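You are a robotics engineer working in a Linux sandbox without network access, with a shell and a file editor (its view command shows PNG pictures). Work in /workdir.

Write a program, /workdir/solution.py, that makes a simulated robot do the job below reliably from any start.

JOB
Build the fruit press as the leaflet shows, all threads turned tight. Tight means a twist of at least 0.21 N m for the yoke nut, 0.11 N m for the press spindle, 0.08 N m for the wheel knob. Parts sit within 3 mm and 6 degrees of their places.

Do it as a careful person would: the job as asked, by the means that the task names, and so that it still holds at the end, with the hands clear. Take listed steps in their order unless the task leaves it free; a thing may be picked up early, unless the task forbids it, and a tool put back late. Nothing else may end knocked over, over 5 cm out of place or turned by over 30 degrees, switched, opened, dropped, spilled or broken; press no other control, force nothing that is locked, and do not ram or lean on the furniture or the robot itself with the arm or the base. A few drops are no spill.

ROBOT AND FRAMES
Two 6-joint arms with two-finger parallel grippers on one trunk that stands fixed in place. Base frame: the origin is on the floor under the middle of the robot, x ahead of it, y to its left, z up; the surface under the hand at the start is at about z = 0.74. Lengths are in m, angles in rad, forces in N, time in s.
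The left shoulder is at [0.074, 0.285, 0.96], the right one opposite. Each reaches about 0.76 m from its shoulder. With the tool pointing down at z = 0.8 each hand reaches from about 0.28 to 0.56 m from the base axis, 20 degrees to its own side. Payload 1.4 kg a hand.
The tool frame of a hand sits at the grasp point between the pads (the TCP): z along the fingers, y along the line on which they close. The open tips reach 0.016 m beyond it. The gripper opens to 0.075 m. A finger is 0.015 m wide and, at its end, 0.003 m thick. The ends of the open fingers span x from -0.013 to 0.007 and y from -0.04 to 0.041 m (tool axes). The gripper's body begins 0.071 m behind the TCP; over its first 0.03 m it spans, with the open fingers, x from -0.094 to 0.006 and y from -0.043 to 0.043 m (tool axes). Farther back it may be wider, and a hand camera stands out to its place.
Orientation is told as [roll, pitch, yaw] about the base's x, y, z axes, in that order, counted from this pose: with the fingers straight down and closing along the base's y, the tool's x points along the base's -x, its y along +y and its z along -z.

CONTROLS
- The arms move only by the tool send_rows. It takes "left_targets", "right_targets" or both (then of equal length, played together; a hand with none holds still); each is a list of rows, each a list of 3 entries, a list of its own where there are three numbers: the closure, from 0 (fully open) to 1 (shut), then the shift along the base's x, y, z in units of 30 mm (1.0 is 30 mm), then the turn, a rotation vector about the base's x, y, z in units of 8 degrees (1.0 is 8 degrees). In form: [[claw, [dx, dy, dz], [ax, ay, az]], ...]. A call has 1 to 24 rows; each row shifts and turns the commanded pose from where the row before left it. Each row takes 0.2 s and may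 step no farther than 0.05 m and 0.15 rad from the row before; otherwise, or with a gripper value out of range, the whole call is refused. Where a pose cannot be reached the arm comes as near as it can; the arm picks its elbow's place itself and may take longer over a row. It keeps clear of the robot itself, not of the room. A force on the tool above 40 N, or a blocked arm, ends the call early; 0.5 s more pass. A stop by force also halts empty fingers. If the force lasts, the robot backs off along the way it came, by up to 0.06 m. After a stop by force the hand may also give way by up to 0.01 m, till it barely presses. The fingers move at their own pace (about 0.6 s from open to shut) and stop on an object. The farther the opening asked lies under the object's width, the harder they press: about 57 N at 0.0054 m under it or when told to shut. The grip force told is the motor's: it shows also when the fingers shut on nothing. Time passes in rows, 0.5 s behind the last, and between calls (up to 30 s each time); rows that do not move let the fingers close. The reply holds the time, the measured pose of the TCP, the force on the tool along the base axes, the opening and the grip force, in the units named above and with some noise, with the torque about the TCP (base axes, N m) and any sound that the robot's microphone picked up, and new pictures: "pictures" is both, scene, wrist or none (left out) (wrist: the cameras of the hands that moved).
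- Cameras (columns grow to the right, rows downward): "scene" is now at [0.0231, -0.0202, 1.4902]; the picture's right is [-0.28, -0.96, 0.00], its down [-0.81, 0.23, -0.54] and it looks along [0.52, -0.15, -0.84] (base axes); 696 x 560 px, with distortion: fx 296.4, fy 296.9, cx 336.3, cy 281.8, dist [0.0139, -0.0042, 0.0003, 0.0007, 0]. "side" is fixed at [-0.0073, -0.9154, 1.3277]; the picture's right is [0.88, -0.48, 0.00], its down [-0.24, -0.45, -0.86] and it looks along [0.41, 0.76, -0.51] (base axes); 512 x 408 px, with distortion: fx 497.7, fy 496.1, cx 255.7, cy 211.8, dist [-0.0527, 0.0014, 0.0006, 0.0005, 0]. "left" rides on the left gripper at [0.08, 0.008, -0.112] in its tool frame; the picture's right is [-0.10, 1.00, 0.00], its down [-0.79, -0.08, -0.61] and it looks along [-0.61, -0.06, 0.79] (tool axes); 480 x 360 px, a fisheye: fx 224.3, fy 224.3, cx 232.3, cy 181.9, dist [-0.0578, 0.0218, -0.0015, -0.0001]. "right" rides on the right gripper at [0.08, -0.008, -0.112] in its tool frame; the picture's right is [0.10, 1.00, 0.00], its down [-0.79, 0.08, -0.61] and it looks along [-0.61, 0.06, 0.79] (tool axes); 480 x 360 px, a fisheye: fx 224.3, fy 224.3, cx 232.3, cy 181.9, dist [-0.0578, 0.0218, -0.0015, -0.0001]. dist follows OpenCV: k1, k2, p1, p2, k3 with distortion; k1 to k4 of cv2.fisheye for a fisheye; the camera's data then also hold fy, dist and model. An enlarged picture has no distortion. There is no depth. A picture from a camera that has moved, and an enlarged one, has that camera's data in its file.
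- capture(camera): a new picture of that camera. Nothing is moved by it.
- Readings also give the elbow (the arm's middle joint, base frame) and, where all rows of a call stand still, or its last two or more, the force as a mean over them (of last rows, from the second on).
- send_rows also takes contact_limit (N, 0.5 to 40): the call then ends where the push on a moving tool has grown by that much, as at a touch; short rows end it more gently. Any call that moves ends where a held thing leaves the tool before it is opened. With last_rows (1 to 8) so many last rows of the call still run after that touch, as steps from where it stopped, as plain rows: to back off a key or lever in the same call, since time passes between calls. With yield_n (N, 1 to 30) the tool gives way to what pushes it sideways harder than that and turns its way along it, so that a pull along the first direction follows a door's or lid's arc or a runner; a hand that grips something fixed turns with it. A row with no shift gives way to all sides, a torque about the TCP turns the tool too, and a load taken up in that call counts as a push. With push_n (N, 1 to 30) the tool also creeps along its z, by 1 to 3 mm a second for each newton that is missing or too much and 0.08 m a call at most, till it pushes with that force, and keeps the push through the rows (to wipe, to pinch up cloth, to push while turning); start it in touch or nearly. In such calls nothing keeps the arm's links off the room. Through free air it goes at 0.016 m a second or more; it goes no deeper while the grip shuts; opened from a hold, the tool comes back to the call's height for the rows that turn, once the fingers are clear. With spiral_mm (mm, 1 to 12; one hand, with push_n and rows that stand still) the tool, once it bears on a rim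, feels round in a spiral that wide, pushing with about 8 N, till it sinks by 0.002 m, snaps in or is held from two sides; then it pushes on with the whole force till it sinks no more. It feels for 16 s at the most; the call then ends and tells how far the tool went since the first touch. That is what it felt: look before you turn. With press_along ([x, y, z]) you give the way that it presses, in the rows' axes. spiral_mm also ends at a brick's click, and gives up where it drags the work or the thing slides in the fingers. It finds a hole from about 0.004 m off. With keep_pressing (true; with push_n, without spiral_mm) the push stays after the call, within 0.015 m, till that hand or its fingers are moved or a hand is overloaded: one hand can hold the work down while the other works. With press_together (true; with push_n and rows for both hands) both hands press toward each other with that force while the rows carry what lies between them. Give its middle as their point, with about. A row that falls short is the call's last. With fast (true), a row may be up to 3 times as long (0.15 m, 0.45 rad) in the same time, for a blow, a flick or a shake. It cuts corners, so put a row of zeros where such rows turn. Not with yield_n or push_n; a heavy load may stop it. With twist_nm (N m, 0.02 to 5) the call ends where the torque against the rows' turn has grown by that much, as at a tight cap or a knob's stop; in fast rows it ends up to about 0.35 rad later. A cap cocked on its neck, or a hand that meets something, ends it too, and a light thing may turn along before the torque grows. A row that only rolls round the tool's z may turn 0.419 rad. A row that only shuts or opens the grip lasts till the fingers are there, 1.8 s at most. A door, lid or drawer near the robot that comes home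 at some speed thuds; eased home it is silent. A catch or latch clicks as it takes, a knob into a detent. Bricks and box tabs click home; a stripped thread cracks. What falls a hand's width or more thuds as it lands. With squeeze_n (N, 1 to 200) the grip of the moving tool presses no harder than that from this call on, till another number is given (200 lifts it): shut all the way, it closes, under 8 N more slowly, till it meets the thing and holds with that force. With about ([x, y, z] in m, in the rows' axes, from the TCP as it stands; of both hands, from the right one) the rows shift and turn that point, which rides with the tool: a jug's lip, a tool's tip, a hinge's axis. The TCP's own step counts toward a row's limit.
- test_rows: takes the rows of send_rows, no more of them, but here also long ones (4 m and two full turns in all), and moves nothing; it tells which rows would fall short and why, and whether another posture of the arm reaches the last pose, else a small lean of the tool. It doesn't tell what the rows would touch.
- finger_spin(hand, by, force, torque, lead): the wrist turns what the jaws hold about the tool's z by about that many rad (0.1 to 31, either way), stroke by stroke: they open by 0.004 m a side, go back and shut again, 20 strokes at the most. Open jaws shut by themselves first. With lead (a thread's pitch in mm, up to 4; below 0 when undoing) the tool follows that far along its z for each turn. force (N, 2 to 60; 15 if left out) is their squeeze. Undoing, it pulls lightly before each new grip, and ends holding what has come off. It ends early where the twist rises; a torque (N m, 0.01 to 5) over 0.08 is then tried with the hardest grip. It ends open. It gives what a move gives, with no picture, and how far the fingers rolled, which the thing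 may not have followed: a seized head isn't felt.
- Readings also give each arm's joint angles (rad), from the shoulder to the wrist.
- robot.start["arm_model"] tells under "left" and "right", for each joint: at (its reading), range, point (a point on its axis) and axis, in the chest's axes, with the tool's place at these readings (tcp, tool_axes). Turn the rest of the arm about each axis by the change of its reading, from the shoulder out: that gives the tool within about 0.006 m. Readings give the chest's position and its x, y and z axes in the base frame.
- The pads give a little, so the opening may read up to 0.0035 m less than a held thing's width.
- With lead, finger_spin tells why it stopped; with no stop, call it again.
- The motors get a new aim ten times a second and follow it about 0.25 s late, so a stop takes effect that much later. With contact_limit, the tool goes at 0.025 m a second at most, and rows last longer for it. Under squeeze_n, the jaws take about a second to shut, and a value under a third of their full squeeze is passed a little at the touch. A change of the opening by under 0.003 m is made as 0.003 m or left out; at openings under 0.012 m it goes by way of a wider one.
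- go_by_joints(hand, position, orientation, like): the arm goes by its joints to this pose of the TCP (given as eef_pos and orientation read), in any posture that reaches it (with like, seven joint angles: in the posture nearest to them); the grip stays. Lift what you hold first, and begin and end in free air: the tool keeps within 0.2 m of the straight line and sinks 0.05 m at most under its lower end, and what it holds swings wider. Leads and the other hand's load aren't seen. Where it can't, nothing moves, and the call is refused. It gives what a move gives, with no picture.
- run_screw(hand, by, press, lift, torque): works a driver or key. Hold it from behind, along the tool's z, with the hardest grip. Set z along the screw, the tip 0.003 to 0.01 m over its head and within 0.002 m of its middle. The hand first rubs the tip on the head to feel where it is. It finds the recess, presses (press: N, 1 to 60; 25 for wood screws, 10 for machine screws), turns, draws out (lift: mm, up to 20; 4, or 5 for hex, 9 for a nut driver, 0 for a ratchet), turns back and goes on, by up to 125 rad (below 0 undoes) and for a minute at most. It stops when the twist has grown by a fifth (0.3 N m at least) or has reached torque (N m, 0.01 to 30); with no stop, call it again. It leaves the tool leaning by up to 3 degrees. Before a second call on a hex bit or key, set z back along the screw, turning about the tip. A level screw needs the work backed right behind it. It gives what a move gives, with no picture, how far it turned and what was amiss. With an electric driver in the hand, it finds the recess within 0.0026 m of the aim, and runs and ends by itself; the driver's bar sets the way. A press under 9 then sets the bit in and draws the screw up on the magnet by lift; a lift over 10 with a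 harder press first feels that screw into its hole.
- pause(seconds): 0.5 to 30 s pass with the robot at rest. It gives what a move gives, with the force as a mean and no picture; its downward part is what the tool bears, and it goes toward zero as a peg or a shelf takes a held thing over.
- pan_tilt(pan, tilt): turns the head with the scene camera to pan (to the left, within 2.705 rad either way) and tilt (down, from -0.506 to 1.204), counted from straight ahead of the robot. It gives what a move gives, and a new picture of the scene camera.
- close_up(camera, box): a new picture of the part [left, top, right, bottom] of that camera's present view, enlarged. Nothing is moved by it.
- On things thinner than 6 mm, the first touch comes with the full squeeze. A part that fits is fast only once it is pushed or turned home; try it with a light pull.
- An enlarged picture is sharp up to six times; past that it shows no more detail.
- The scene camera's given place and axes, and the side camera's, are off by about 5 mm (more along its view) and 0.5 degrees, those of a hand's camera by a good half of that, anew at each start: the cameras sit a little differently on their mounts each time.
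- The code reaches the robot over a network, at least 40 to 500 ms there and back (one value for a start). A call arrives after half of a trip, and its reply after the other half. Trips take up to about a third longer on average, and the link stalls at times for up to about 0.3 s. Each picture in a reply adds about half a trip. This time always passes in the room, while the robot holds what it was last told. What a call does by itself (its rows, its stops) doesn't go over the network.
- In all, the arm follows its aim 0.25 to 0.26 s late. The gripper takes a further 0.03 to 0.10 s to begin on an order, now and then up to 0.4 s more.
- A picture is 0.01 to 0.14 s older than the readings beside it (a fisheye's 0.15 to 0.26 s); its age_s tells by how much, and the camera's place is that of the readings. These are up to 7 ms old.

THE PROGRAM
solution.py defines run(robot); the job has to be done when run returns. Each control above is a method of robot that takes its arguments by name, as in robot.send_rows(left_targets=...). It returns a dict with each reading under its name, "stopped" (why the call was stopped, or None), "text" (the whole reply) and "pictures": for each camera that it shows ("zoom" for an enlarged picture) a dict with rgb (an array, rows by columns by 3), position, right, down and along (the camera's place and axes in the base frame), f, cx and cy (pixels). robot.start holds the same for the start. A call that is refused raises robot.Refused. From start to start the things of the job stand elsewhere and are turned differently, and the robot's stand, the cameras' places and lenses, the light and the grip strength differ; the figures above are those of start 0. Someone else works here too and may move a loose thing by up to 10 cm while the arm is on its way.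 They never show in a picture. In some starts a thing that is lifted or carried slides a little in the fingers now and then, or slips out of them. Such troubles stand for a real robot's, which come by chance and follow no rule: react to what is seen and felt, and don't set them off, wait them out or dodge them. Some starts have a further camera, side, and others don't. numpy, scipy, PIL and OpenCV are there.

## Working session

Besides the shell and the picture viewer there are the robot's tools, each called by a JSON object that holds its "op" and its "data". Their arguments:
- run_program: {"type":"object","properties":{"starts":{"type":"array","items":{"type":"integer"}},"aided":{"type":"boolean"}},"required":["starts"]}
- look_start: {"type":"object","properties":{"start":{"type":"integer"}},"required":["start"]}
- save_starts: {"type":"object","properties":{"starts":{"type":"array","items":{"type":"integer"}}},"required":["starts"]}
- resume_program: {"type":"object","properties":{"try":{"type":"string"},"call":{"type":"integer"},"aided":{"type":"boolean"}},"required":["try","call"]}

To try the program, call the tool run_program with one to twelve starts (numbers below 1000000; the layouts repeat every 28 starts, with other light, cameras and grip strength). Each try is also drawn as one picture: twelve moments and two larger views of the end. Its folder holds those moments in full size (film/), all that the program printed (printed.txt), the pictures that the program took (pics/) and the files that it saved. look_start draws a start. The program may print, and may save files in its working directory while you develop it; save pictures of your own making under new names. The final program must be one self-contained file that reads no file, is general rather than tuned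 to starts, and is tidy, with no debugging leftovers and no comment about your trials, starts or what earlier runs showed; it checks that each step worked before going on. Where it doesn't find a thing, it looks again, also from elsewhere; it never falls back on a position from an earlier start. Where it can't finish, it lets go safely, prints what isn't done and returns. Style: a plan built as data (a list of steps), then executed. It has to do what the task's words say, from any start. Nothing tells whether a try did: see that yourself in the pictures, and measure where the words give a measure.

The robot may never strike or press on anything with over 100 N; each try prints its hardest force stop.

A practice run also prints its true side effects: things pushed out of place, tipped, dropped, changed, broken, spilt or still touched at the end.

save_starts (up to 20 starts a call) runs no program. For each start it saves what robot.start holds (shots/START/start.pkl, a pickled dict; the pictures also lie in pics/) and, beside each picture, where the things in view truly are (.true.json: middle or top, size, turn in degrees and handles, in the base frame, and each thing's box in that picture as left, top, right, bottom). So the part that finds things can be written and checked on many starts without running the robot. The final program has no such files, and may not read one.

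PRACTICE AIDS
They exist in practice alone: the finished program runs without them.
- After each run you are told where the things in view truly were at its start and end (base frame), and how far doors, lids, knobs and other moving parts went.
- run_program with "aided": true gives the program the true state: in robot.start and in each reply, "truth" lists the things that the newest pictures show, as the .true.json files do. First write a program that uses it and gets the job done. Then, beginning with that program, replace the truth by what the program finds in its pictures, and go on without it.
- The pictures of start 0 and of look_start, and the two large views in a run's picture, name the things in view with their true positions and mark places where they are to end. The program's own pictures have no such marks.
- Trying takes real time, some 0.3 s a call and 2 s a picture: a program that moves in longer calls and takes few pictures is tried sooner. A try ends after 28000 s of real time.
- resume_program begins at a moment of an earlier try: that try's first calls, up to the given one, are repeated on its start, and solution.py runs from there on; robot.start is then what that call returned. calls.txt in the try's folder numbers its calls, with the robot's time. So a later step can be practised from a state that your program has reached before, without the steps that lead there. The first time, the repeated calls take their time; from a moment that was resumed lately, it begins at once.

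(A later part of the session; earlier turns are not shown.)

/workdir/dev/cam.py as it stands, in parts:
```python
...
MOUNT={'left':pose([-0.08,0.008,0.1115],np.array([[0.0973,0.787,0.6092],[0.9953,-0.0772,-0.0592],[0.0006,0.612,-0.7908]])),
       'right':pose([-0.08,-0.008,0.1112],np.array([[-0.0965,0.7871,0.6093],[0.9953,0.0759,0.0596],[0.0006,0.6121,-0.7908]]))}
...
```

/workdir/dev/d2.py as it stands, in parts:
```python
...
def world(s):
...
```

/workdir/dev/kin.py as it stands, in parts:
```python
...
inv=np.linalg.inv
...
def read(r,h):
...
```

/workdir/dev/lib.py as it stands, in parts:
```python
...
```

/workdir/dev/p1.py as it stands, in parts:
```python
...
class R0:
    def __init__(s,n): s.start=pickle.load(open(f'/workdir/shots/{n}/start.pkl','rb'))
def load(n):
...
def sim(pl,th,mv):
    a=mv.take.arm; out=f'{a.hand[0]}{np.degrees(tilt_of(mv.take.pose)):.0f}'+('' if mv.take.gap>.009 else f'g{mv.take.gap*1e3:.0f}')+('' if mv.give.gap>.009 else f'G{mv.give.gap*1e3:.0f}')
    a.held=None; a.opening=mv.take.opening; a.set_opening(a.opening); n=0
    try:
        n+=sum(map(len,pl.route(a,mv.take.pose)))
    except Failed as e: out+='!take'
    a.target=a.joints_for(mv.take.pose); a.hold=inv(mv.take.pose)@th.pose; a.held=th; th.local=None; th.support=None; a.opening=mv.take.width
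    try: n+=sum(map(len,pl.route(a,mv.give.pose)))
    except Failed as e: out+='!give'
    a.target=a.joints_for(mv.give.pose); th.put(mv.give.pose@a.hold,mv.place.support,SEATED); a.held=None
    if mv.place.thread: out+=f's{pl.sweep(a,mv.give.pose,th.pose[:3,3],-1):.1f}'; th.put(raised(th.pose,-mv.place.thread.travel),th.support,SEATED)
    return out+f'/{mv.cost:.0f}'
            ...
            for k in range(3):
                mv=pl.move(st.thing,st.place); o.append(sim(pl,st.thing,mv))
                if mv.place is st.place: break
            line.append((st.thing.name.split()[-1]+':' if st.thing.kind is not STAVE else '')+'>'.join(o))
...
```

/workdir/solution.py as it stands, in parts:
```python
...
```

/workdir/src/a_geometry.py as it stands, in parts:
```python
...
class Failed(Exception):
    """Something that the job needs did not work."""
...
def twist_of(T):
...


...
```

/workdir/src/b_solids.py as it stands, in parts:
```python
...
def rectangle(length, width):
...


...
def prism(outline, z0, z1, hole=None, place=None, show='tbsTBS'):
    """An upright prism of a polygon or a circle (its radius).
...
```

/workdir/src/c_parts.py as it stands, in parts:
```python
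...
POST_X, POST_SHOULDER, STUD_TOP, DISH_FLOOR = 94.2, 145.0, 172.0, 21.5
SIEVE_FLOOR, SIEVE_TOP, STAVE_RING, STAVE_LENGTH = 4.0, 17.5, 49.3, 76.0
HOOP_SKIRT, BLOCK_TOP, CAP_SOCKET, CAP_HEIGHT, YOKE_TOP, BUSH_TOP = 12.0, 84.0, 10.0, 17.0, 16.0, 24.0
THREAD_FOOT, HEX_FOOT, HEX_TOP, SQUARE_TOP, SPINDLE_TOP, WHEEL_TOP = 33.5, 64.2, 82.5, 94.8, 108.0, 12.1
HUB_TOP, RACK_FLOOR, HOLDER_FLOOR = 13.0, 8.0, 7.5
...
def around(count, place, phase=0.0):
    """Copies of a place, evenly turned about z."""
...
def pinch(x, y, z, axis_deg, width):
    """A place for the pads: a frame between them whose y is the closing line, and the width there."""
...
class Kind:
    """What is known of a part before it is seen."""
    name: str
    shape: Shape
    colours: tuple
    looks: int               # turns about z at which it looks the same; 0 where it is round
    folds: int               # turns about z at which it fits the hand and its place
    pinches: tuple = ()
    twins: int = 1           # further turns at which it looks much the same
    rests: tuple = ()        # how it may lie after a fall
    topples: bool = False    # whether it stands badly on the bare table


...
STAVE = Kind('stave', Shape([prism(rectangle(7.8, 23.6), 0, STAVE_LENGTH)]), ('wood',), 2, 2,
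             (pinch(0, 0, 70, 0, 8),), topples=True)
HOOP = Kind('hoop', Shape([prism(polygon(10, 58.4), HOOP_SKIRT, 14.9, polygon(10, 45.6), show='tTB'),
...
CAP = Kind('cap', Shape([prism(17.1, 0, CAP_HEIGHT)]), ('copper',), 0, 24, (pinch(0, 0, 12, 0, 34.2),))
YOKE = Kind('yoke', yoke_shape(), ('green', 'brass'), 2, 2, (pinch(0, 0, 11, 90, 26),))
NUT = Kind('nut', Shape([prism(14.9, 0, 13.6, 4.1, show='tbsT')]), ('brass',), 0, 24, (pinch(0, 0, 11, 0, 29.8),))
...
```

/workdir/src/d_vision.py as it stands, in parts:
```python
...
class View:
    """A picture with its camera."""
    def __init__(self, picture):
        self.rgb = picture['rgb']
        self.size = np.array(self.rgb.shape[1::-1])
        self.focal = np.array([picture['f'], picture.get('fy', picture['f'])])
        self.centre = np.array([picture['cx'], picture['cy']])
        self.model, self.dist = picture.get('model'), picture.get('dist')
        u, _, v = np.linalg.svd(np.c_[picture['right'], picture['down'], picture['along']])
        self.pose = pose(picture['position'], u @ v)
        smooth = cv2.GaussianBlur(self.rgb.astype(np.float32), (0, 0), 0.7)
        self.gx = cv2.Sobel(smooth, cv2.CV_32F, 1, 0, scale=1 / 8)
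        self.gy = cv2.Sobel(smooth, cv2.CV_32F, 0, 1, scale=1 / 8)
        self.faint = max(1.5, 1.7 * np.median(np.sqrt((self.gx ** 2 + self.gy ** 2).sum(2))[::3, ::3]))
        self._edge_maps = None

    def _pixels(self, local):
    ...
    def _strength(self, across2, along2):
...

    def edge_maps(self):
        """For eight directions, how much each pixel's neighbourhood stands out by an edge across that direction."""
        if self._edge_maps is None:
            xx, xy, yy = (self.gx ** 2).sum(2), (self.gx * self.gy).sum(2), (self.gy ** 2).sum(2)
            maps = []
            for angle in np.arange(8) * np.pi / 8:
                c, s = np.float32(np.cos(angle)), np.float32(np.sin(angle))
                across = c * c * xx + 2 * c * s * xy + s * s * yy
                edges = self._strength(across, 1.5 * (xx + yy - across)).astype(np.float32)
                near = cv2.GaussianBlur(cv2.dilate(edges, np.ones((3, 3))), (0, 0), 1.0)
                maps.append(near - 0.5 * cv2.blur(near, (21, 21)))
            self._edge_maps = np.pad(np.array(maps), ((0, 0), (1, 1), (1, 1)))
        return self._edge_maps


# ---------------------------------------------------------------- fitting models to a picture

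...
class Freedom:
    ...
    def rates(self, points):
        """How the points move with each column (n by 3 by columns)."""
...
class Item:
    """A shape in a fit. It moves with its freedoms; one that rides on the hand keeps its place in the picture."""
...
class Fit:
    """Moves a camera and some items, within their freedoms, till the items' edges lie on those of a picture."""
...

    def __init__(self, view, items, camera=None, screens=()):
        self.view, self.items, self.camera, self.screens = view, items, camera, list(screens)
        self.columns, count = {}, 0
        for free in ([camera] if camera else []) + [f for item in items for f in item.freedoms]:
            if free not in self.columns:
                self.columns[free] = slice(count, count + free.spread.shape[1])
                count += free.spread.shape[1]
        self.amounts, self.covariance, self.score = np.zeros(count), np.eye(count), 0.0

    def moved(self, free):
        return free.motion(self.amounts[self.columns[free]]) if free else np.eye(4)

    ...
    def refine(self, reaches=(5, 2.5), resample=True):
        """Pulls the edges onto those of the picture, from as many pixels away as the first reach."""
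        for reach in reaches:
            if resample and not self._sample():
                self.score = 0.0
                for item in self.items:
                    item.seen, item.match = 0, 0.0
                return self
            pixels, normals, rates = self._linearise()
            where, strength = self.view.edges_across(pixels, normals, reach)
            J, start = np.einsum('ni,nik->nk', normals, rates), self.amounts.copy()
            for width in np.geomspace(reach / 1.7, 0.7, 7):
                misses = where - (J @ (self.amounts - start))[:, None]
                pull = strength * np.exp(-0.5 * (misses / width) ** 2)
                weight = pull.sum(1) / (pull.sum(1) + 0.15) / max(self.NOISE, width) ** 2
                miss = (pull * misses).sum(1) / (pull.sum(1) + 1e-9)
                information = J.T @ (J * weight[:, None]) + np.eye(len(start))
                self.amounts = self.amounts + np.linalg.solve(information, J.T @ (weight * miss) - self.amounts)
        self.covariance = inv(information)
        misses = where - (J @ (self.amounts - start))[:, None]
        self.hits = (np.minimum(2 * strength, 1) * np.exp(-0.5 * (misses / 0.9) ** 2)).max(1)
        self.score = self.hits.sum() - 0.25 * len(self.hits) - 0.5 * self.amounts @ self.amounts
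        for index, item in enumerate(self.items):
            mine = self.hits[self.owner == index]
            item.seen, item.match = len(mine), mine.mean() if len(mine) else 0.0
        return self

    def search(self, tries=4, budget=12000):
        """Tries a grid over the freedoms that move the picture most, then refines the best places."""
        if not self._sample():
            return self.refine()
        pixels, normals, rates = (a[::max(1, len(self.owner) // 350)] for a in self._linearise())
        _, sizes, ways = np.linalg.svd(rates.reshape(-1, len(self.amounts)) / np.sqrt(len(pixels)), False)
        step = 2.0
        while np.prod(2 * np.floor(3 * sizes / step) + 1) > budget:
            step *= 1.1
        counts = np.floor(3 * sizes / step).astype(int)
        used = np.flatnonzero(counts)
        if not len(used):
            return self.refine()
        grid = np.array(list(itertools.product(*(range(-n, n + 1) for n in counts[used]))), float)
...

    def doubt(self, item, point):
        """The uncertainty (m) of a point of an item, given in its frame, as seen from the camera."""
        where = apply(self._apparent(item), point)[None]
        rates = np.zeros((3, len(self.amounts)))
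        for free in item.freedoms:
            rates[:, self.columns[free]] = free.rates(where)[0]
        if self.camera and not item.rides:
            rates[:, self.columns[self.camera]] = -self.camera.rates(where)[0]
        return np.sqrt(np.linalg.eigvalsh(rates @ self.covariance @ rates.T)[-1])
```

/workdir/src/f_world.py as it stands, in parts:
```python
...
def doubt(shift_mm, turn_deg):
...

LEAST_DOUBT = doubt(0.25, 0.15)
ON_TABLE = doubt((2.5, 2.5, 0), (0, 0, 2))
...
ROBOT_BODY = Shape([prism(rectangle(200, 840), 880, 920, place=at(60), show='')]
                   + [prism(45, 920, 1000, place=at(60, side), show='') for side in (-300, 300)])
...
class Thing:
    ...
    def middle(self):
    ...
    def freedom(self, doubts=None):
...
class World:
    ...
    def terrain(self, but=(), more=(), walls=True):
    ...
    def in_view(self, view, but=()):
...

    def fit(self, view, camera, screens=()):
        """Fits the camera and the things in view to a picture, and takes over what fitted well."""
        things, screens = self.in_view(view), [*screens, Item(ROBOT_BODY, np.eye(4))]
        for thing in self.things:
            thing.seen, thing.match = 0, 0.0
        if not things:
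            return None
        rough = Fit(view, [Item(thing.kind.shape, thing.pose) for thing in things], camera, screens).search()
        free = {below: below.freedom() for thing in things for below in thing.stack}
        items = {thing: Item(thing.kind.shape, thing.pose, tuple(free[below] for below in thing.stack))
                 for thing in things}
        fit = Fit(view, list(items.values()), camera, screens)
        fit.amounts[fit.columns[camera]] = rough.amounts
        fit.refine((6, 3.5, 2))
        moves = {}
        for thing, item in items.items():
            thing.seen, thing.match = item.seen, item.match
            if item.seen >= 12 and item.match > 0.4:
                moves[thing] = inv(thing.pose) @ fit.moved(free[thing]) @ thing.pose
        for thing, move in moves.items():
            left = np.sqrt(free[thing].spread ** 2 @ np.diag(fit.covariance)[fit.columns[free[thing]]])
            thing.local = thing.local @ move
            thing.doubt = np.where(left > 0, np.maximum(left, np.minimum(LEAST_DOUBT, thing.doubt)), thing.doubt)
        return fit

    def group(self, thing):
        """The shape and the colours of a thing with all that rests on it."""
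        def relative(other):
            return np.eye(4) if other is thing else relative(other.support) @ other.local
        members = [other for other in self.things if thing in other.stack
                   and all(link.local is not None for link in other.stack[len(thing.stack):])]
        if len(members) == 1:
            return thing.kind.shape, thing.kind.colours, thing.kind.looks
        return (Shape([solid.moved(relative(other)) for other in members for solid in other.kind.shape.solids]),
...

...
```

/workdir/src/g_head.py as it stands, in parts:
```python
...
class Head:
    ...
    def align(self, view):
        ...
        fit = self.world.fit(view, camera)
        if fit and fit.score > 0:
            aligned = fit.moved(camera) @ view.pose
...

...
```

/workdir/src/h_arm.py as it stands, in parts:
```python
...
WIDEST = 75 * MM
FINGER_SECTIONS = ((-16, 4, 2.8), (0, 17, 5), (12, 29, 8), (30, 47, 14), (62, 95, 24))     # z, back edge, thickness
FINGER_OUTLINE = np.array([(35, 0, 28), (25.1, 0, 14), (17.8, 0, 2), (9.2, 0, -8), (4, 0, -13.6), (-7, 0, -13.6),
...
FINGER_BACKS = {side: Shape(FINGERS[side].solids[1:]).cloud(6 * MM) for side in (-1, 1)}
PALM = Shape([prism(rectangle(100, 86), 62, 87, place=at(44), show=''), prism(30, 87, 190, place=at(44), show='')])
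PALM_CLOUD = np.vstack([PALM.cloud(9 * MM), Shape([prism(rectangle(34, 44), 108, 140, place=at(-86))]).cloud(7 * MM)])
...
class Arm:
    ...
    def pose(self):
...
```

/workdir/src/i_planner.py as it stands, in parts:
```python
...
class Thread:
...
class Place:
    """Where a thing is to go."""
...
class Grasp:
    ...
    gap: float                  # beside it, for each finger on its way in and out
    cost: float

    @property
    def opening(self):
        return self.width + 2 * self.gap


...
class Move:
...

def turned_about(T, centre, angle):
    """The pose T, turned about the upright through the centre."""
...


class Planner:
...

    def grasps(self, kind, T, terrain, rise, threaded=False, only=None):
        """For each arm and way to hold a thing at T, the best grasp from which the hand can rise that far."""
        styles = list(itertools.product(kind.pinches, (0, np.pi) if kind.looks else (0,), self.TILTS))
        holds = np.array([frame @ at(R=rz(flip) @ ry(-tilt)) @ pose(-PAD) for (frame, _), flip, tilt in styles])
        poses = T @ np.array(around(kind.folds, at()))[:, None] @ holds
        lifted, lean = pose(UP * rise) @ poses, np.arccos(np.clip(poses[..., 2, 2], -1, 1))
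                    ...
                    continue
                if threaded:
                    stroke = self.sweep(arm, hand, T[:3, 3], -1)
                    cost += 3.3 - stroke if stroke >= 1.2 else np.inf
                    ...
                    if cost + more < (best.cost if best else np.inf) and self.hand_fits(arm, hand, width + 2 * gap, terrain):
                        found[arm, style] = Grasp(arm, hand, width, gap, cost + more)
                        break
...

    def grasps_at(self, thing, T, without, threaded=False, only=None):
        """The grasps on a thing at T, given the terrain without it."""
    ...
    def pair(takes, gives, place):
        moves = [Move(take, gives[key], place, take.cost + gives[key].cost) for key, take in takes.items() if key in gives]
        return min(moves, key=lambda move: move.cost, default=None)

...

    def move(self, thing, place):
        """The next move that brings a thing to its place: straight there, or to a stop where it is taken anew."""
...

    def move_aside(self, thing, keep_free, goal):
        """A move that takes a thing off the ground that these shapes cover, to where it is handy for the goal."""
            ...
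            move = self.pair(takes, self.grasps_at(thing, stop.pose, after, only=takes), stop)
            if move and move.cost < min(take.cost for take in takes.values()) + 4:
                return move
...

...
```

View /workdir/v/a.png

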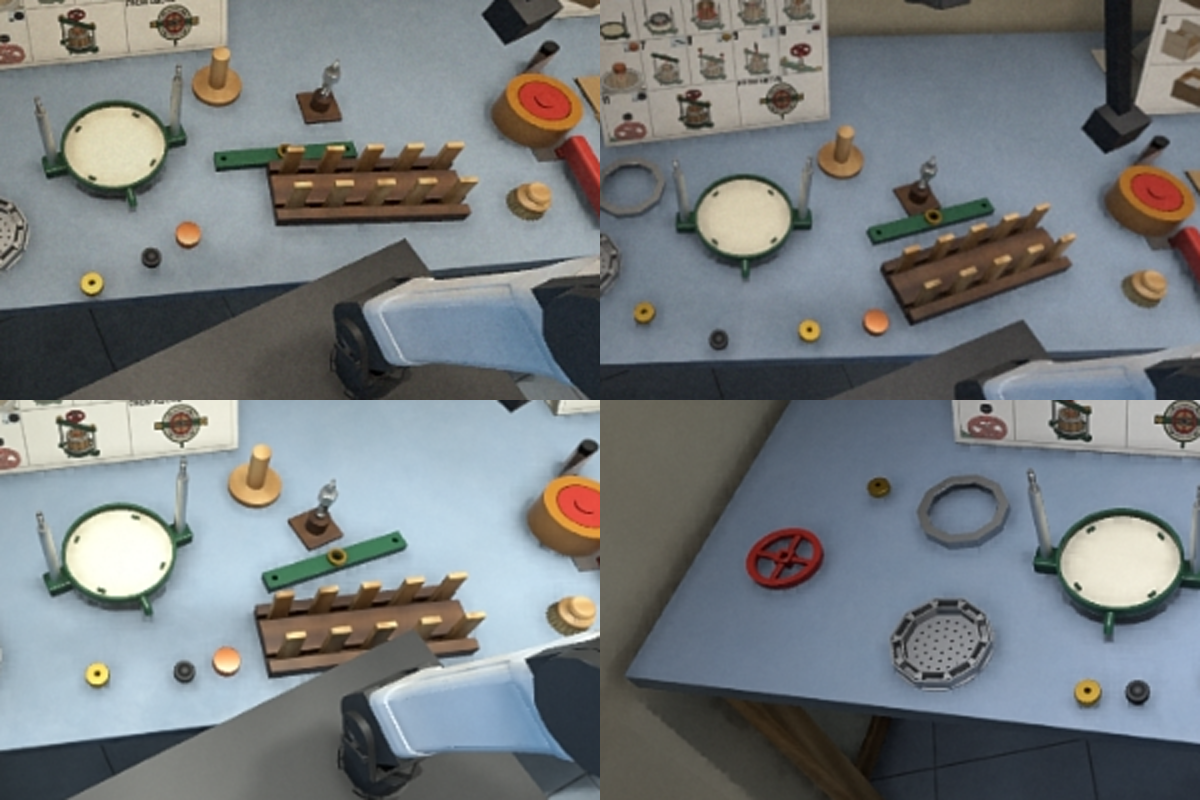

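```bash
cd /workdir; python3 - <<'E'
p='/workdir/src/c_parts.py'; s=open(p).read()
s=s.replace("""    topples: bool""","""    makeshifts: tuple = ()   # pinches that only do for bringing it to where it is taken anew
    topples: bool""")
s=s.replace("(pinch(0, 0, 70, 0, 8),), topples=True)","(pinch(0, 0, 70, 0, 8),), makeshifts=(pinch(0, 0, 68, 90, 23.6),), topples=True)")
s=s.replace("(pinch(0, 0, 11, 90, 26),))","""(pinch(0, 0, 11, 90, 26),),
            makeshifts=(pinch(0, 0, 23, 0, 25.2), pinch(28, 0, 12, 90, 26), pinch(45, 0, 12, 90, 26)))""")
open(p,'w').write(s)
p='/workdir/src/h_arm.py'; s=open(p).read()
s=s.replace("(62, 95, 24))","(70, 95, 26))").replace("prism(rectangle(100, 86), 62, 87,","prism(rectangle(100, 86), 70, 101,").replace("prism(30, 87, 190","prism(30, 101, 190")
open(p,'w').write(s)
p='/workdir/src/i_planner.py'; s=open(p).read()
s=s.replace("""    def grasps(self, kind, T, terrain, rise, threaded=False, only=None):
        \"\"\"For each arm and way to hold a thing at T, the best grasp from which the hand can rise that far.\"\"\"
        styles = list(itertools.product(kind.pinches, (0, np.pi) if kind.looks else (0,), self.TILTS))
""","""    def grasps(self, kind, T, terrain, rise, threaded=False, only=None):
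        \"\"\"For each arm and way to hold a thing at T, the best grasp from which the hand can rise that far.\"\"\"
        styles = list(itertools.product(kind.pinches + kind.makeshifts, (0, np.pi) if kind.looks else (0,), self.TILTS))
        firm = len(styles) * len(kind.pinches) // len(kind.pinches + kind.makeshifts)
""")
s=s.replace("""                if threaded:
                    stroke""","""                cost += style >= firm
                if threaded:
                    stroke""")
s=s.replace("Grasp(arm, hand, width, gap, cost + more)","Grasp(arm, hand, width, gap, cost + more, style < firm)")
s=s.replace("""    cost: float

    @property
    def opening""","""    cost: float
    firm: bool                  # or a makeshift

    @property
    def opening""")
a=s.index("    def move(self, thing, place):"); b=s.index("    def move_aside")
s=s[:a]+'''    def move(self, thing, places):
        """The next move that brings a thing to one of the places: straight, or to a stop where it is taken anew."""
        without = self.world.terrain([thing])
        takes = self.grasps_at(thing, thing.pose, without)
        gives = {place: {key: grasp for key, grasp in self.grasps_at(thing, place.entry, without, bool(place.thread)).items()
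                         if grasp.firm} for place in places}
        ends = [grasp for grasps in gives.values() for grasp in grasps.values()]
        if not takes or not ends:
            raise Failed(f'no hand gets at the {thing.name}' if ends else f'no hand gets the {thing.name} to its place')
        best = cheapest(self.pair(takes, gives[place], place) for place in places)
        easiest = cheapest(takes.values()), cheapest(ends)
        if not best or best.cost > sum(grasp.cost for grasp in easiest) + self.HANDOVER_COST + 1.5:
            stops = sorted(self.stops(thing, without), key=lambda stop: (stop.support is None) * 0.1 + max(
                abs(norm(stop.pose[:2, 3] - SHOULDER[grasp.arm.hand][:2]) - 0.36) for grasp in easiest))
            for stop in stops[:16]:
                there = self.grasps_at(thing, stop.pose, without)
                first = self.pair(takes, there, stop)
                second = cheapest(self.pair(there, gives[place], place) for place in places)
                if first and second:
                    first.cost += second.cost + self.HANDOVER_COST + 3 * (thing.kind.topples and stop.support is None)
                    best = cheapest([best, first])
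        if not best:
            raise Failed(f'there is no way to bring the {thing.name} to its place')
        return best

'''+s[b:]
s=s.replace("""        moves = [Move(take, gives[key], place, take.cost + gives[key].cost) for key, take in takes.items() if key in gives]
        return min(moves, key=lambda move: move.cost, default=None)""","""        return cheapest(Move(take, gives[key], place, take.cost + gives[key].cost)
                        for key, take in takes.items() if key in gives)""")
s=s.replace('''def turned_about(''','''def cheapest(options):
    return min(filter(None, options), key=lambda option: option.cost, default=None)


def turned_about(''')
s=s.replace("move.cost < min(take.cost for take in takes.values()) + 4","move.cost < cheapest(takes.values()).cost + 4")
open(p,'w').write(s)
E
cat > src/k_plan.py <<'E'


# ---------------------------------------------------------------- the plan

@dataclass
class Step:
    text: str
    thing: Thing
    places: list                # any of these that is still free will do


def make_plan(world):
    """The steps of the leaflet, in its order."""
    def places(support, poses, gates_mm, play_mm, thread=None):
        return [Place(support, local, tuple(gate * MM for gate in gates_mm), play_mm * MM, thread) for local in poses]
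    base, sieve, spindle = world.base, world.sieve, world.spindle
    pocket_depth, cap_top = SIEVE_TOP - SIEVE_FLOOR, DISH_FLOOR + SIEVE_FLOOR + BLOCK_TOP - CAP_SOCKET + CAP_HEIGHT
    pockets = places(sieve, around(10, at(STAVE_RING, z=SIEVE_FLOOR)), [STAVE_LENGTH, pocket_depth], 1)
    studs = places(base, around(2, at(POST_X, z=POST_SHOULDER + YOKE_TOP)), [], 0.6,
                   Thread(0.21, (STUD_TOP - POST_SHOULDER - YOKE_TOP) * MM, 1.5 * MM))
    spindle_thread = Thread(0.11, (POST_SHOULDER + BUSH_TOP - THREAD_FOOT - cap_top) * MM, 4 * MM)
    knob_thread = Thread(0.08, (SPINDLE_TOP - HEX_TOP - HUB_TOP) * MM, 1.5 * MM)
    return [
        Step('lay the sieve in the dish', sieve, places(base, [at(z=DISH_FLOOR)], [4.1], 1.5)),
        *[Step(f'stand {stave.name} in a pocket', stave, pockets)
          for stave in sorted(world.staves, key=lambda stave: -stave.middle[0])],
        Step('set the hoop over the staves', world.hoop,
             places(sieve, [at(z=SIEVE_FLOOR + STAVE_LENGTH - HOOP_SKIRT)], [HOOP_SKIRT], 1.5)),
        Step('lower the block into the basket', world.block, places(sieve, [at(z=SIEVE_FLOOR)], [79, pocket_depth], 2.5)),
        Step('set the cap on the block', world.cap, places(world.block, [at(z=BLOCK_TOP - CAP_SOCKET)], [CAP_SOCKET], 1)),
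        Step('lay the yoke on the posts', world.yoke, places(base, [at(z=POST_SHOULDER)], [STUD_TOP - POST_SHOULDER], 0.6)),
        *[Step(f'screw the {nut.name} tight', nut, studs) for nut in world.nuts],
        Step('screw the spindle down tight', spindle, places(base, [at(z=cap_top)], [THREAD_FOOT], 1, spindle_thread)),
        Step('set the wheel on the spindle', world.wheel,
             places(spindle, [at(z=HEX_TOP)], [SPINDLE_TOP - HEX_TOP, SQUARE_TOP - HEX_TOP], 0.6)),
        Step('screw the knob tight', world.knob, places(spindle, [at(z=HEX_TOP + HUB_TOP)], [], 0.6, knob_thread))]
E
cd dev; python3 - <<'E'
s=open('p1.py').read()
s=s.replace("mv=pl.move(st.thing,st.place); o.append(sim(pl,st.thing,mv))\n                if mv.place is st.place: break","mv=pl.move(st.thing,[p for p in st.places if p not in used]); o.append(sim(pl,st.thing,mv))\n                if mv.place in st.places: used.add(mv.place); break")
s=s.replace("line=[]","line=[]; used=set()")
s=s.replace("    a.held=None; a.opening=mv.take.opening;","    for b in pl.arms:\n        if b is not a: b.target=np.array([0,-0.3,0.97,1.37,0,0])\n    a.held=None; a.opening=mv.take.opening;")
s=s.replace("+('' if mv.take.gap>.009","+('' if mv.take.firm else 'm')+('' if mv.take.gap>.009")
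open('p1.py','w').write(s)
E
export OMP_NUM_THREADS=1 OPENBLAS_NUM_THREADS=1; python3 p1.py {0..9} > /tmp/pa.txt 2>&1 & python3 p1.py {10..19} > /tmp/pb.txt 2>&1; wait; cat /tmp/pa.txt /tmp/pb.txt | grep -v drag | sed 's/.*pull/pull/'
```

```text
pull right 0 sieve:r0/2 r0/2 r0/1 r0/1 r10/1 r10/2 r10/1 r10/2 r0/2 r10G6/2 r20/2 hoop:l40/8 block:r10/1 cap:r0/1 yoke:r0/1 nut:l30s1.8/5 nut:r0s3.2/1 spindle:r10s2.4/3 wheel:l40/6 knob:r10g6s2.7/3 12 s
pull right 0 sieve:r0/1 r0/1 r0/1 r0/1 r10/2 r10/1 r10/4 r10/1 r10/2 r10G6/2 r20/2 hoop:l40/7 block:r10/1 cap:r10g6/2 yoke:r0/1 nut:r0s3.2/1 nut:r0s3.2/2 spindle:r10s2.7/3 wheel:l0/6>r10/2 knob:r10s3.1/2 11 s
pull right 10 sieve:r0/1 r0/1 r0/1 r0/1 r0G6/2 r10/1 r20/3 r10/2 r0m/8>r10G6/2 r0/6>r20/2 r0/6>r20/2 hoop:l30/4 block:r10/1 cap:r0/1 yoke:r0/1 nut:r30s3.0/4 nut:r0s3.2/2 spindle:r10s2.7/3 wheel:l0/6>r10/2 knob:r10s3.1/2 12 s
pull right 0 sieve:l10/1 r0/1 r0/1 r0/1 r0/1 r20/2 r10/1 r10/1 r10/2 r10G6/2 r20/2 hoop:l50/10 block:r20/2 cap:r0/1 yoke:r0g4/3 nut:r0s3.2/1 nut:r10s2.8/3 spindle:r10s3.2/3 wheel:l20/3 knob:r10s2.8/2 10 s
pull right 0 sieve:l0/1 r10/2 r0/1 r0/1 r20/2 r10/1 r10/1 r10/2 r0/2 r0/2 r10G6/2 hoop:l40/7 block:r20/2 cap:r0/2 yoke:r0/1 nut:r0s3.2/1 nut:r10s3.0/2 spindle:r10s2.4/3 wheel:l20/3 knob:r10s3.0/2 10 s
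    sieve:r0/1 r0/1 r0/1 r0/1 r10/1 r10/1 r10/1 r0/2 r10G6/2 r10/2 r20/2 hoop:r0/1 block:r10/1 cap:r0/1 yoke:r0/1 nut:r0s3.2/1 nut:r10s3.1/2 spindle:r10s2.5/3 wheel:l20/7>r10/2 knob:r10s3.2/2 9 s
pull right 0 sieve:r0/1 r0/1 r0/1 r0/1 r10/1 r10/1 r10/2 r0/2 r10G6/2 r20/2 r20/2 hoop:l30/5 block:r10/1 cap:r20/2 yoke:r0m/7>r0/1 nut:l30s1.7/5 nut:r0s3.2/1 spindle:r10s2.6/3 wheel:l0/6>r10/2 knob:r10s2.9/2 11 s
pull right 0 sieve:l0/2 r10/1 r0/1 r10/2 r10/1 r0/2 r0/2 r10/2 r10/2 r10G6/2 r20/2 hoop:l40/7 block:r20/2 cap:r10/1 yoke:r0/2 nut:r0g6s3.2/2 nut:l20s2.1/4 spindle:r20s2.0/4 wheel:l30/4 knob:r20s2.3/4 10 s
    sieve:r0/1 r0/1 r0/1 r0/1 r10/1 r10/1 r10/2 r0/2 r0/2 r10G6/2 r20/2 hoop:l30G6/5 block:r10/1 cap:r0/1 yoke:r0g6/2 nut:l0/5>r0s3.2/1 nut:r10s2.9/3 spindle:r10s2.4/3 wheel:l20/7>r10/2 knob:r10s2.9/3 10 s
    sieve:r0/1 r0/1 r0/1 r0/1 r10/1 r10/2 r10/2 r0/2 r10g6/2 r10G6/2 r20/2 hoop:r30/4 block:r10/1 cap:r0/1 yoke:r0/2 nut:r30s3.2/4 nut:r10s3.0/2 spindle:r10s2.4/3 wheel:l0/6>r10/2 knob:r10s2.7/3 9 s
pull right 0 sieve:l10/2 r10/2 r0/1 r0/1 r10/1 r0/1 r10/1 r10/1 r10/2 r10G6/2 r10/7>r20/2 hoop:l30/4 block:r10/1 cap:r0/1 yoke:r0/1 nut:r0s3.2/1 nut:r10s2.9/3 spindle:r10s2.2/3 wheel:l30/4 knob:r10s3.1/2 11 s
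pull right 0 sieve:l20/3 r0/1 r0/1 r0/1 r10/1 r10/1 r10/2 r0/2 r10G6/2 r20/2 r20/2 hoop:l50/9 block:r30/4 cap:r0/1 yoke:r0/1 nut:r0s3.2/2 nut:r0s3.2/2 spindle:r10s2.7/3 wheel:l40/8 knob:r40!gives2.7/7 10 s
pull left 0 sieve:l0/1 r30/4 r20/3 r10/2 r10/2 r10/2 r10/2 r20/2 r20/3 r20/3 l30/4 hoop:l0/1 block:l40/7 cap:l0/1 FAILED there is no way to bring the yoke to its place 10 s
pull right 0 sieve:l0/2 r0/1 r0/1 r0/1 r10/1 r10/2 r10/1 r10/2 r10/2 r10G6/2 r20/2 hoop:l50/9 block:r30/4 cap:r0/1 yoke:r0/2 FAILED no hand gets at the first nut 8 s
pull right 0 sieve:r0/1 r0/1 r0/1 r0/1 r10/1 r10/1 r10/2 r0/2 r0/2 r10G6/2 r20/2 hoop:r30/4 block:r10/1 cap:r0/1 yoke:r0m/7>r0/1 nut:r0s3.2/1 nut:r10s3.0/2 spindle:r10s2.4/3 wheel:l0/6>r10/2 knob:r10s3.0/2 10 s
pull right 0 sieve:r0/2 r10/2 r0/1 r0/1 r10/1 r0/1 r10/1 r10/1 r10/2 r10G6/2 r20/2 hoop:l20/2 block:r10/1 cap:r0/1 yoke:r0/1 nut:l20s2.2/4 nut:r0s3.2/1 spindle:r10s2.2/3 wheel:l30/4 knob:r10s3.1/2 10 s
pull right 0 sieve:l20/3 r0/1 r0/1 r0/1 r10/2 r10/1 r10/1 r10/2 r0/2 r10G6/2 r20/2 hoop:l50/10 block:r30/4 cap:r0/1 yoke:r0/1 nut:r0s3.2/1 nut:r10s3.0/2 spindle:r10s2.4/3 wheel:l40/6 knob:r20s2.5/3 10 s
pull right 0 sieve:r0/2 r0/1 r0/1 r0/1 r10/1 r10/1 r0/2 r10/2 r0/2 r10G6/2 r20/2 hoop:l10/3 block:r10/2 cap:r0/1 yoke:r0/1 nut:r0s3.2/1 nut:r10s3.0/2 spindle:r10s2.3/3 wheel:l0/6>r10/2 knob:r10!take!gives3.0/2 11 s
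pull right 0 sieve:r0/2 r0/1 r0/1 r0/1 r10/1 r10/1 r10/2 r0/2 r0/2 r10G6/2 r20/2 hoop:l30/4 block:r20/2 cap:r0/1 yoke:r0/1 nut:r0s3.2/1 nut:r10s3.1/2 spindle:r10s2.4/3 wheel:l0/6>r10/2 knob:r10s2.8/2 11 s
pull right 0 sieve:r0/1 r0/1 r0/1 r0/1 r10/1 r10/1 r10/1 r10/2 r0/2 r10/2 r20/2 hoop:l40/7 block:r10/1 cap:r0/1 yoke:r0/1 nut:r0s3.2/1 nut:r10s3.1/2 spindle:r20s2.4/3 wheel:l0/6>r10/2 knob:r10s3.0/2 10 s
```

```bash
cd /workdir; cat dev/e1.py | head -50; cat runs/010_start0/solution.py | head -50
```

```text
from truthw import *
from cam import MOUNT
import kin,time,sys
s=int(sys.argv[1])
mv,tr=pickle.load(open(f'../runs/010_start{s}/mv.pkl','rb')); O=world_from_truth(tr)
L=pickle.load(open(f'../runs/010_start{s}/log.pkl','rb')); out=[]; last={}
for e in L:
    h=e['cam']; v=View(e['pic']); R=v.pose.copy(); hand=R@inv(MOUNT[h]); res=[]
    for guess in [np.eye(4)]+([last[h]] if h in last else []):
        v.pose=hand@guess@MOUNT[h]; items=[Item(SHP[n],T) for n,T in O.values()]; scr=[Item(gripper(.075),v.pose@inv(MOUNT[h]),rides=True)]
        F=Fit(v,items,freedom(v.pose@inv(MOUNT[h])@pose(WRIST+[0,0,.05]),0.5,3),scr).search(6,30000); T=F.moved(F.camera)@v.pose
        v.pose=T; scr=[Item(gripper(.075),v.pose@inv(MOUNT[h]),rides=True)]
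        F=Fit(v,items,freedom(T,5,2),scr).refine((8,6,4,3,2,2)); res.append((F.hits.mean(),F.moved(F.camera)@T,F))
    m,T,F=max(res,key=lambda r:r[0]); E=inv(hand)@T@inv(MOUNT[h])
    if m>.5: last[h]=E
    out.append(dict(h=h,T=T,R=R,m=m,r=e['r'],cmd=e['cmd'],mv=e['mv'],n=len(F.hits),doubt=F.doubt(items[0],[0,0,0])))
    if s==0: print(h,round(m,2),len(F.hits),(twist_of(E)*np.r_[[1000]*3,[57.3]*3]).round(1))
pickle.dump(out,open(f'e1_{s}.pkl','wb')); print(s,np.array([o['m'] for o in out]).round(2))
import sys,pickle
sys.path.insert(0,'/workdir/dev')
from kin import *
from cam import *
def both(D,T,**k):
    rw={h:jrows(h,D.cmd[h],T[h],0) for h in T}
    n=max(len(r) for r in rw.values())
    for h in rw: rw[h]=rw[h]+[[0,[0,0,0],[0,0,0]]]*(n-len(rw[h]))
    for i in range(0,n,24):
        D.r=D.robot.send_rows(**{h+'_targets':rw[h][i:i+24] for h in rw},**k)
        if D.r['stopped']: print('STOP',D.r['stopped'])
    for h in T: D.cmd[h]=T[h].copy()
    rec(D,n)
def rec(D,n): D.mv.append(dict(n=n,cmd={h:D.cmd[h].copy() for h in SH},r={k:v for k,v in D.r.items() if k not in('pictures','text','arm_model','truth')}))
def run(robot):
    D=Dev(robot); D.mv=[]; rec(D,0); rng=np.random.default_rng(1)
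    tr=robot.start['truth']; base=np.array([t for t in tr if 'press base' in str(t)][0]['centre']); base[2]=0.76
    for az,r,z,tilt in((0.3,0.36,0.98,0),(0.1,0.5,0.97,30),(0.0,0.30,0.96,5)):
        q={h:ik(h,pose(SH[h]*[1,1,0]+[r*np.cos(az),(-1 if h=='left' else 1)*r*np.sin(az),z],rz((-1 if h=='left' else 1)*az)@ry(-np.radians(tilt)))) for h in SH}
        both(D,{h:fk(h,q[h]) for h in SH})
        D.r=robot.pause(seconds=2); rec(D,0)
        d={h:np.zeros(6) for h in SH}
        for i in range(45):
            for h in SH:
                while True:
                    e=0.8*d[h]+rng.normal(size=6)*rng.choice([0.006,0.015,0.03])*[1,.7,.7,1.5,1.5,1.5]
                    if margin(h,fk(h,q[h]+e))>0.02 and fk(h,q[h]+e)[2,3]>0.945: break
                d[h]=e
            both(D,{h:fk(h,q[h]+d[h]) for h in SH})
            if i%15==7: D.r=robot.pause(seconds=1); rec(D,0)
    park={'left':fk('left',np.array([0.1,-0.3,0.97,1.37,0,0])),'right':fk('right',np.array([-0.3,-0.3,0.97,1.37,0,0]))}
    both(D,park)
    for h in SH:
        k=0
        while k<16:
            tgt=base+([0.0,0.1,0] if h=='left' else [-0.08,-0.08,0])+rng.normal(size=3)*[.05,.05,0]
            T=viewpose(h,tgt,rng.uniform(.30,.38),rng.uniform(0,45),rng.uniform(-70,70))
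            if margin(h,T)<0.08 or T[2,3]<0.96: continue
            k+=1
            both(D,{h:T}); D.pic(h); D.log[-1]['mv']=len(D.mv)-1
            if k%4==0:
                q=ik(h,T)
                for s in(1,-1):
                    both(D,{h:fk(h,q+s*0.05*np.array([1,-1,1,1,1,1]))}); both(D,{h:T}); D.pic(h); D.log[-1]['mv']=len(D.mv)-1
        both(D,{h:park[h]})
    D.save(); pickle.dump((D.mv,tr),open('mv.pkl','wb'))
```

```bash
cd /workdir; python3 - <<'E'
p='/workdir/src/d_vision.py'; s=open(p).read()
s=s.replace("        self._edge_maps = None\n","        self._edge_maps = {}\n")
a=s.index("    def edge_maps(self):"); b=s.index("# ---------------------------------------------------------------- fitting")
s=s[:a]+'''    def edge_maps(self, width=3):
        """For eight directions, how much each pixel's neighbourhood stands out by an edge across that direction."""
        if width not in self._edge_maps:
            xx, xy, yy = (self.gx ** 2).sum(2), (self.gx * self.gy).sum(2), (self.gy ** 2).sum(2)
            maps = []
            for angle in np.arange(8) * np.pi / 8:
                c, s = np.float32(np.cos(angle)), np.float32(np.sin(angle))
                across = c * c * xx + 2 * c * s * xy + s * s * yy
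                edges = self._strength(across, 1.5 * (xx + yy - across)).astype(np.float32)
                near = cv2.GaussianBlur(cv2.dilate(edges, np.ones((width, width))), (0, 0), width / 3)
                maps.append(near - 0.5 * cv2.blur(near, (7 * width, 7 * width)))
            self._edge_maps[width] = np.pad(np.array(maps), ((0, 0), (1, 1), (1, 1)))
        return self._edge_maps[width]


'''+s[b:]
a=s.index("    def __init__(self, view, items, camera=None, screens=()):"); b=s.index("    def moved(self, free):")
s=s[:a]+'''    def __init__(self, view, items, camera=None, screens=(), after=None):
        """after: a fit of other items to the same picture, whose result is taken as given."""
        self.view, self.items, self.camera, self.screens = view, items, camera, list(screens)
        self.columns, count = (dict(after.columns), len(after.amounts)) if after else ({}, 0)
        for free in ([camera] if camera else []) + [f for item in items for f in item.freedoms]:
            if free not in self.columns:
                self.columns[free] = slice(count, count + free.spread.shape[1])
                count += free.spread.shape[1]
        self.amounts, self.covariance, self.score = np.zeros(count), np.eye(count), 0.0
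        if after:
            known = len(after.amounts)
            self.amounts[:known], self.covariance[:known, :known] = after.amounts, after.covariance
        self.expected, self.sureness = self.amounts.copy(), inv(self.covariance)

    def start_from(self, other):
        for free in self.columns.keys() & other.columns.keys():
            self.amounts[self.columns[free]] = other.amounts[other.columns[free]]
        return self

'''+s[b:]
s=s.replace("""                information = J.T @ (J * weight[:, None]) + np.eye(len(start))
                self.amounts = self.amounts + np.linalg.solve(information, J.T @ (weight * miss) - self.amounts)""","""                information = J.T @ (J * weight[:, None]) + self.sureness
                self.amounts = self.amounts + np.linalg.solve(
                    information, J.T @ (weight * miss) - self.sureness @ (self.amounts - self.expected))""")
s=s.replace("""        self.score = self.hits.sum() - 0.25 * len(self.hits) - 0.5 * self.amounts @ self.amounts""","""        surprise = self.amounts - self.expected
        self.score = self.hits.sum() - 0.25 * len(self.hits) - 0.5 * surprise @ self.sureness @ surprise""")
a=s.index("        _, sizes, ways = np.linalg.svd"); b=s.index("    def doubt(self, item")
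s=s[:a]+'''        spread = np.linalg.cholesky(inv(self.sureness))
        _, sizes, ways = np.linalg.svd(rates.reshape(-1, len(spread)) @ spread / np.sqrt(len(pixels)), False)
        step = 2.0
        while np.prod(2 * np.floor(2.7 * sizes / step) + 1) > budget:
            step *= 1.1
        counts = np.floor(2.7 * sizes / step).astype(int)
        used = np.flatnonzero(counts)
        if not len(used):
            return self.refine()
        grid = np.array(list(itertools.product(*(range(-n, n + 1) for n in counts[used]))), float)
        strides = spread @ ways[used].T * step / sizes[used]
        sigmas = norm(grid * step / sizes[used], axis=1)
        grid, sigmas = grid[sigmas < 3.3], sigmas[sigmas < 3.3]
        shifts = (rates @ strides).astype(np.float32) @ grid.T.astype(np.float32)
        columns, rows = (np.clip(shifts[:, k] + (pixels[:, k, None] + 1.5).astype(np.float32), 0,
                                 self.view.size[k] + 1).astype(np.int32) for k in (0, 1))
        direction = np.round(np.arctan2(normals[:, 1], normals[:, 0]) / (np.pi / 8)).astype(int) % 8
        maps = self.view.edge_maps(2 * int(max(1, step / 2.5)) + 1)
        scores = maps[direction[:, None], rows, columns].mean(0) - 0.002 * sigmas ** 2
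        start, results, top = self.amounts, [], scores.max()
        for _ in range(tries):
            best = scores.argmax()
            if results and scores[best] < 0.7 * top:
                break
            self.amounts = start + strides @ grid[best]
            self.refine((max(4, 1.5 * step), max(3, 0.8 * step), 2.5), resample=False)
            results.append((self.score, self.amounts))
            scores[norm(grid - grid[best], axis=1) < 2.5] = -9
        self.amounts = max(results, key=lambda result: result[0])[1]
        return self.refine((3, 2))

    @property
    def match(self):
        return sum(item.match * item.seen for item in self.items) / max(1, sum(item.seen for item in self.items))
'''
open(p,'w').write(s)

p='/workdir/src/f_world.py'; s=open(p).read()
a=s.index("    def fit(self, view, camera"); b=s.index("    def group(self")
s=s[:a]+'''    def fit(self, view, camera, screens=(), wanted=()):
        """Fits the camera and the things in view to a picture, and takes over what fitted well.

        The wanted things are searched for one by one if need be. Gives the fit, or None where nothing fitted."""
        things, screens = self.in_view(view), [*screens, Item(ROBOT_BODY, np.eye(4))]
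        for thing in self.things:
            thing.seen, thing.match = 0, 0.0
        if not things:
            return None
        free = {below: below.freedom() for thing in things for below in thing.stack}
        items = {thing: Item(thing.kind.shape, thing.pose, tuple(free[below] for below in thing.stack))
                 for thing in things}

        def fit_of(some, after=None):
            others = [Item(thing.kind.shape, thing.pose) for thing in things if thing not in some]
            return Fit(view, [items[thing] for thing in some], camera, screens + others, after)

        def fitting():
            return [thing for thing in things if items[thing].seen >= 12 and items[thing].match >= GOOD_MATCH]
        rigid = Fit(view, [Item(thing.kind.shape, thing.pose) for thing in things], camera, screens).search()
        fit = fit_of(things).start_from(rigid).refine((6, 3.5, 2))
        fit = fit_of(fitting()).start_from(fit).refine((3, 2)) if fitting() else None
        for thing in wanted:
            if thing in things and items[thing].seen >= 12 and thing not in fitting():
                alone = fit_of([thing], fit).search()
                fit = alone if thing in fitting() else fit
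        moves = {}
        for thing, item in items.items():
            thing.seen, thing.match = item.seen, item.match
        for thing in {below for thing in fitting() for below in thing.stack}:
            moves[thing] = inv(thing.pose) @ fit.moved(free[thing]) @ thing.pose
        for thing, move in moves.items():
            left = np.sqrt(free[thing].spread ** 2 @ np.diag(fit.covariance)[fit.columns[free[thing]]])
            thing.local = thing.local @ move
            thing.doubt = np.where(left > 0, np.maximum(left, np.minimum(LEAST_DOUBT, thing.doubt)), thing.doubt)
        return fit

'''+s[b:]
s=s.replace("LEAST_DOUBT =","GOOD_MATCH = 0.48\nLEAST_DOUBT =")
open(p,'w').write(s)
p='/workdir/src/g_head.py'; s=open(p).read()
s=s.replace("if fit and fit.score > 0:","if fit:")
open(p,'w').write(s)
E
cat > dev/e4.py <<'E'
from p1 import *
from cam import MOUNT
import kin
for n in map(int,sys.argv[1:]):
  L=pickle.load(open(f'../runs/010_start{n}/log.pkl','rb')); ref=pickle.load(open(f'e1_{n}.pkl','rb')); res=[]
  for e,o in list(zip(L,ref))[::3]:
    w,arms,pl=load(n); a=arms[HANDS.index(e['cam'])]; a.take(e['r']); v=View(e['pic']); t0=time.time()
    cam=a.calibration.freedom(a.motors,a.sides); v.pose=cam.pivot@a.mount
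    F=w.fit(v,cam,a.screens())
    res.append((round(F.match,2) if F else 0, round(o['m'],2), round(norm(twist_of(inv(o['T'])@F.moved(cam)@v.pose)[:3])*1e3) if F else -1, round(time.time()-t0,1)))
  print(n,' '.join(f'{a}/{b}:{c}' for a,b,c,d in res),np.mean([r[3] for r in res]))
E
cd dev; export OMP_NUM_THREADS=1 OPENBLAS_NUM_THREADS=1; python3 e4.py 0 1 & python3 e4.py 2 3; wait
```

```text
2 0.71/0.7:11 0.73/0.72:10 0.68/0.7:11 0.71/0.68:11 0.74/0.74:8 0.7/0.74:10 0.72/0.73:10 0.73/0.73:11 0.67/0.65:12 0.71/0.67:10 0.65/0.64:11 0.69/0.66:10 0.7/0.66:10 0.67/0.64:11 0.73/0.69:10 0.72/0.65:10 0.25625
3 0.63/0.63:3 0.66/0.65:5 0.7/0.64:5 0.7/0.66:6 0.69/0.68:5 0.7/0.67:6 0.68/0.7:5 0.67/0.64:5 0.72/0.68:4 0.6/0.59:7 0.69/0.68:6 0.7/0.66:5 0.67/0.66:5 0.71/0.68:6 0.71/0.66:6 0.68/0.65:5 0.24375000000000002
0 0.67/0.67:6 0.71/0.72:7 0.7/0.71:8 0.7/0.74:7 0.7/0.72:5 0.69/0.65:8 0.69/0.68:9 0.68/0.67:7 0.69/0.67:5 0.7/0.67:6 0.7/0.68:6 0.68/0.65:6 0.73/0.71:7 0.74/0.73:6 0.69/0.68:6 0.71/0.7:7 0.26875
1 0.7/0.68:16 0.76/0.75:14 0.76/0.79:15 0.73/0.74:13 0.74/0.76:15 0.75/0.73:14 0.72/0.72:14 0.73/0.71:15 0.66/0.64:15 0.71/0.68:13 0.7/0.67:13 0.68/0.65:14 0.74/0.72:13 0.71/0.68:13 0.71/0.66:14 0.71/0.67:14 0.2625
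```

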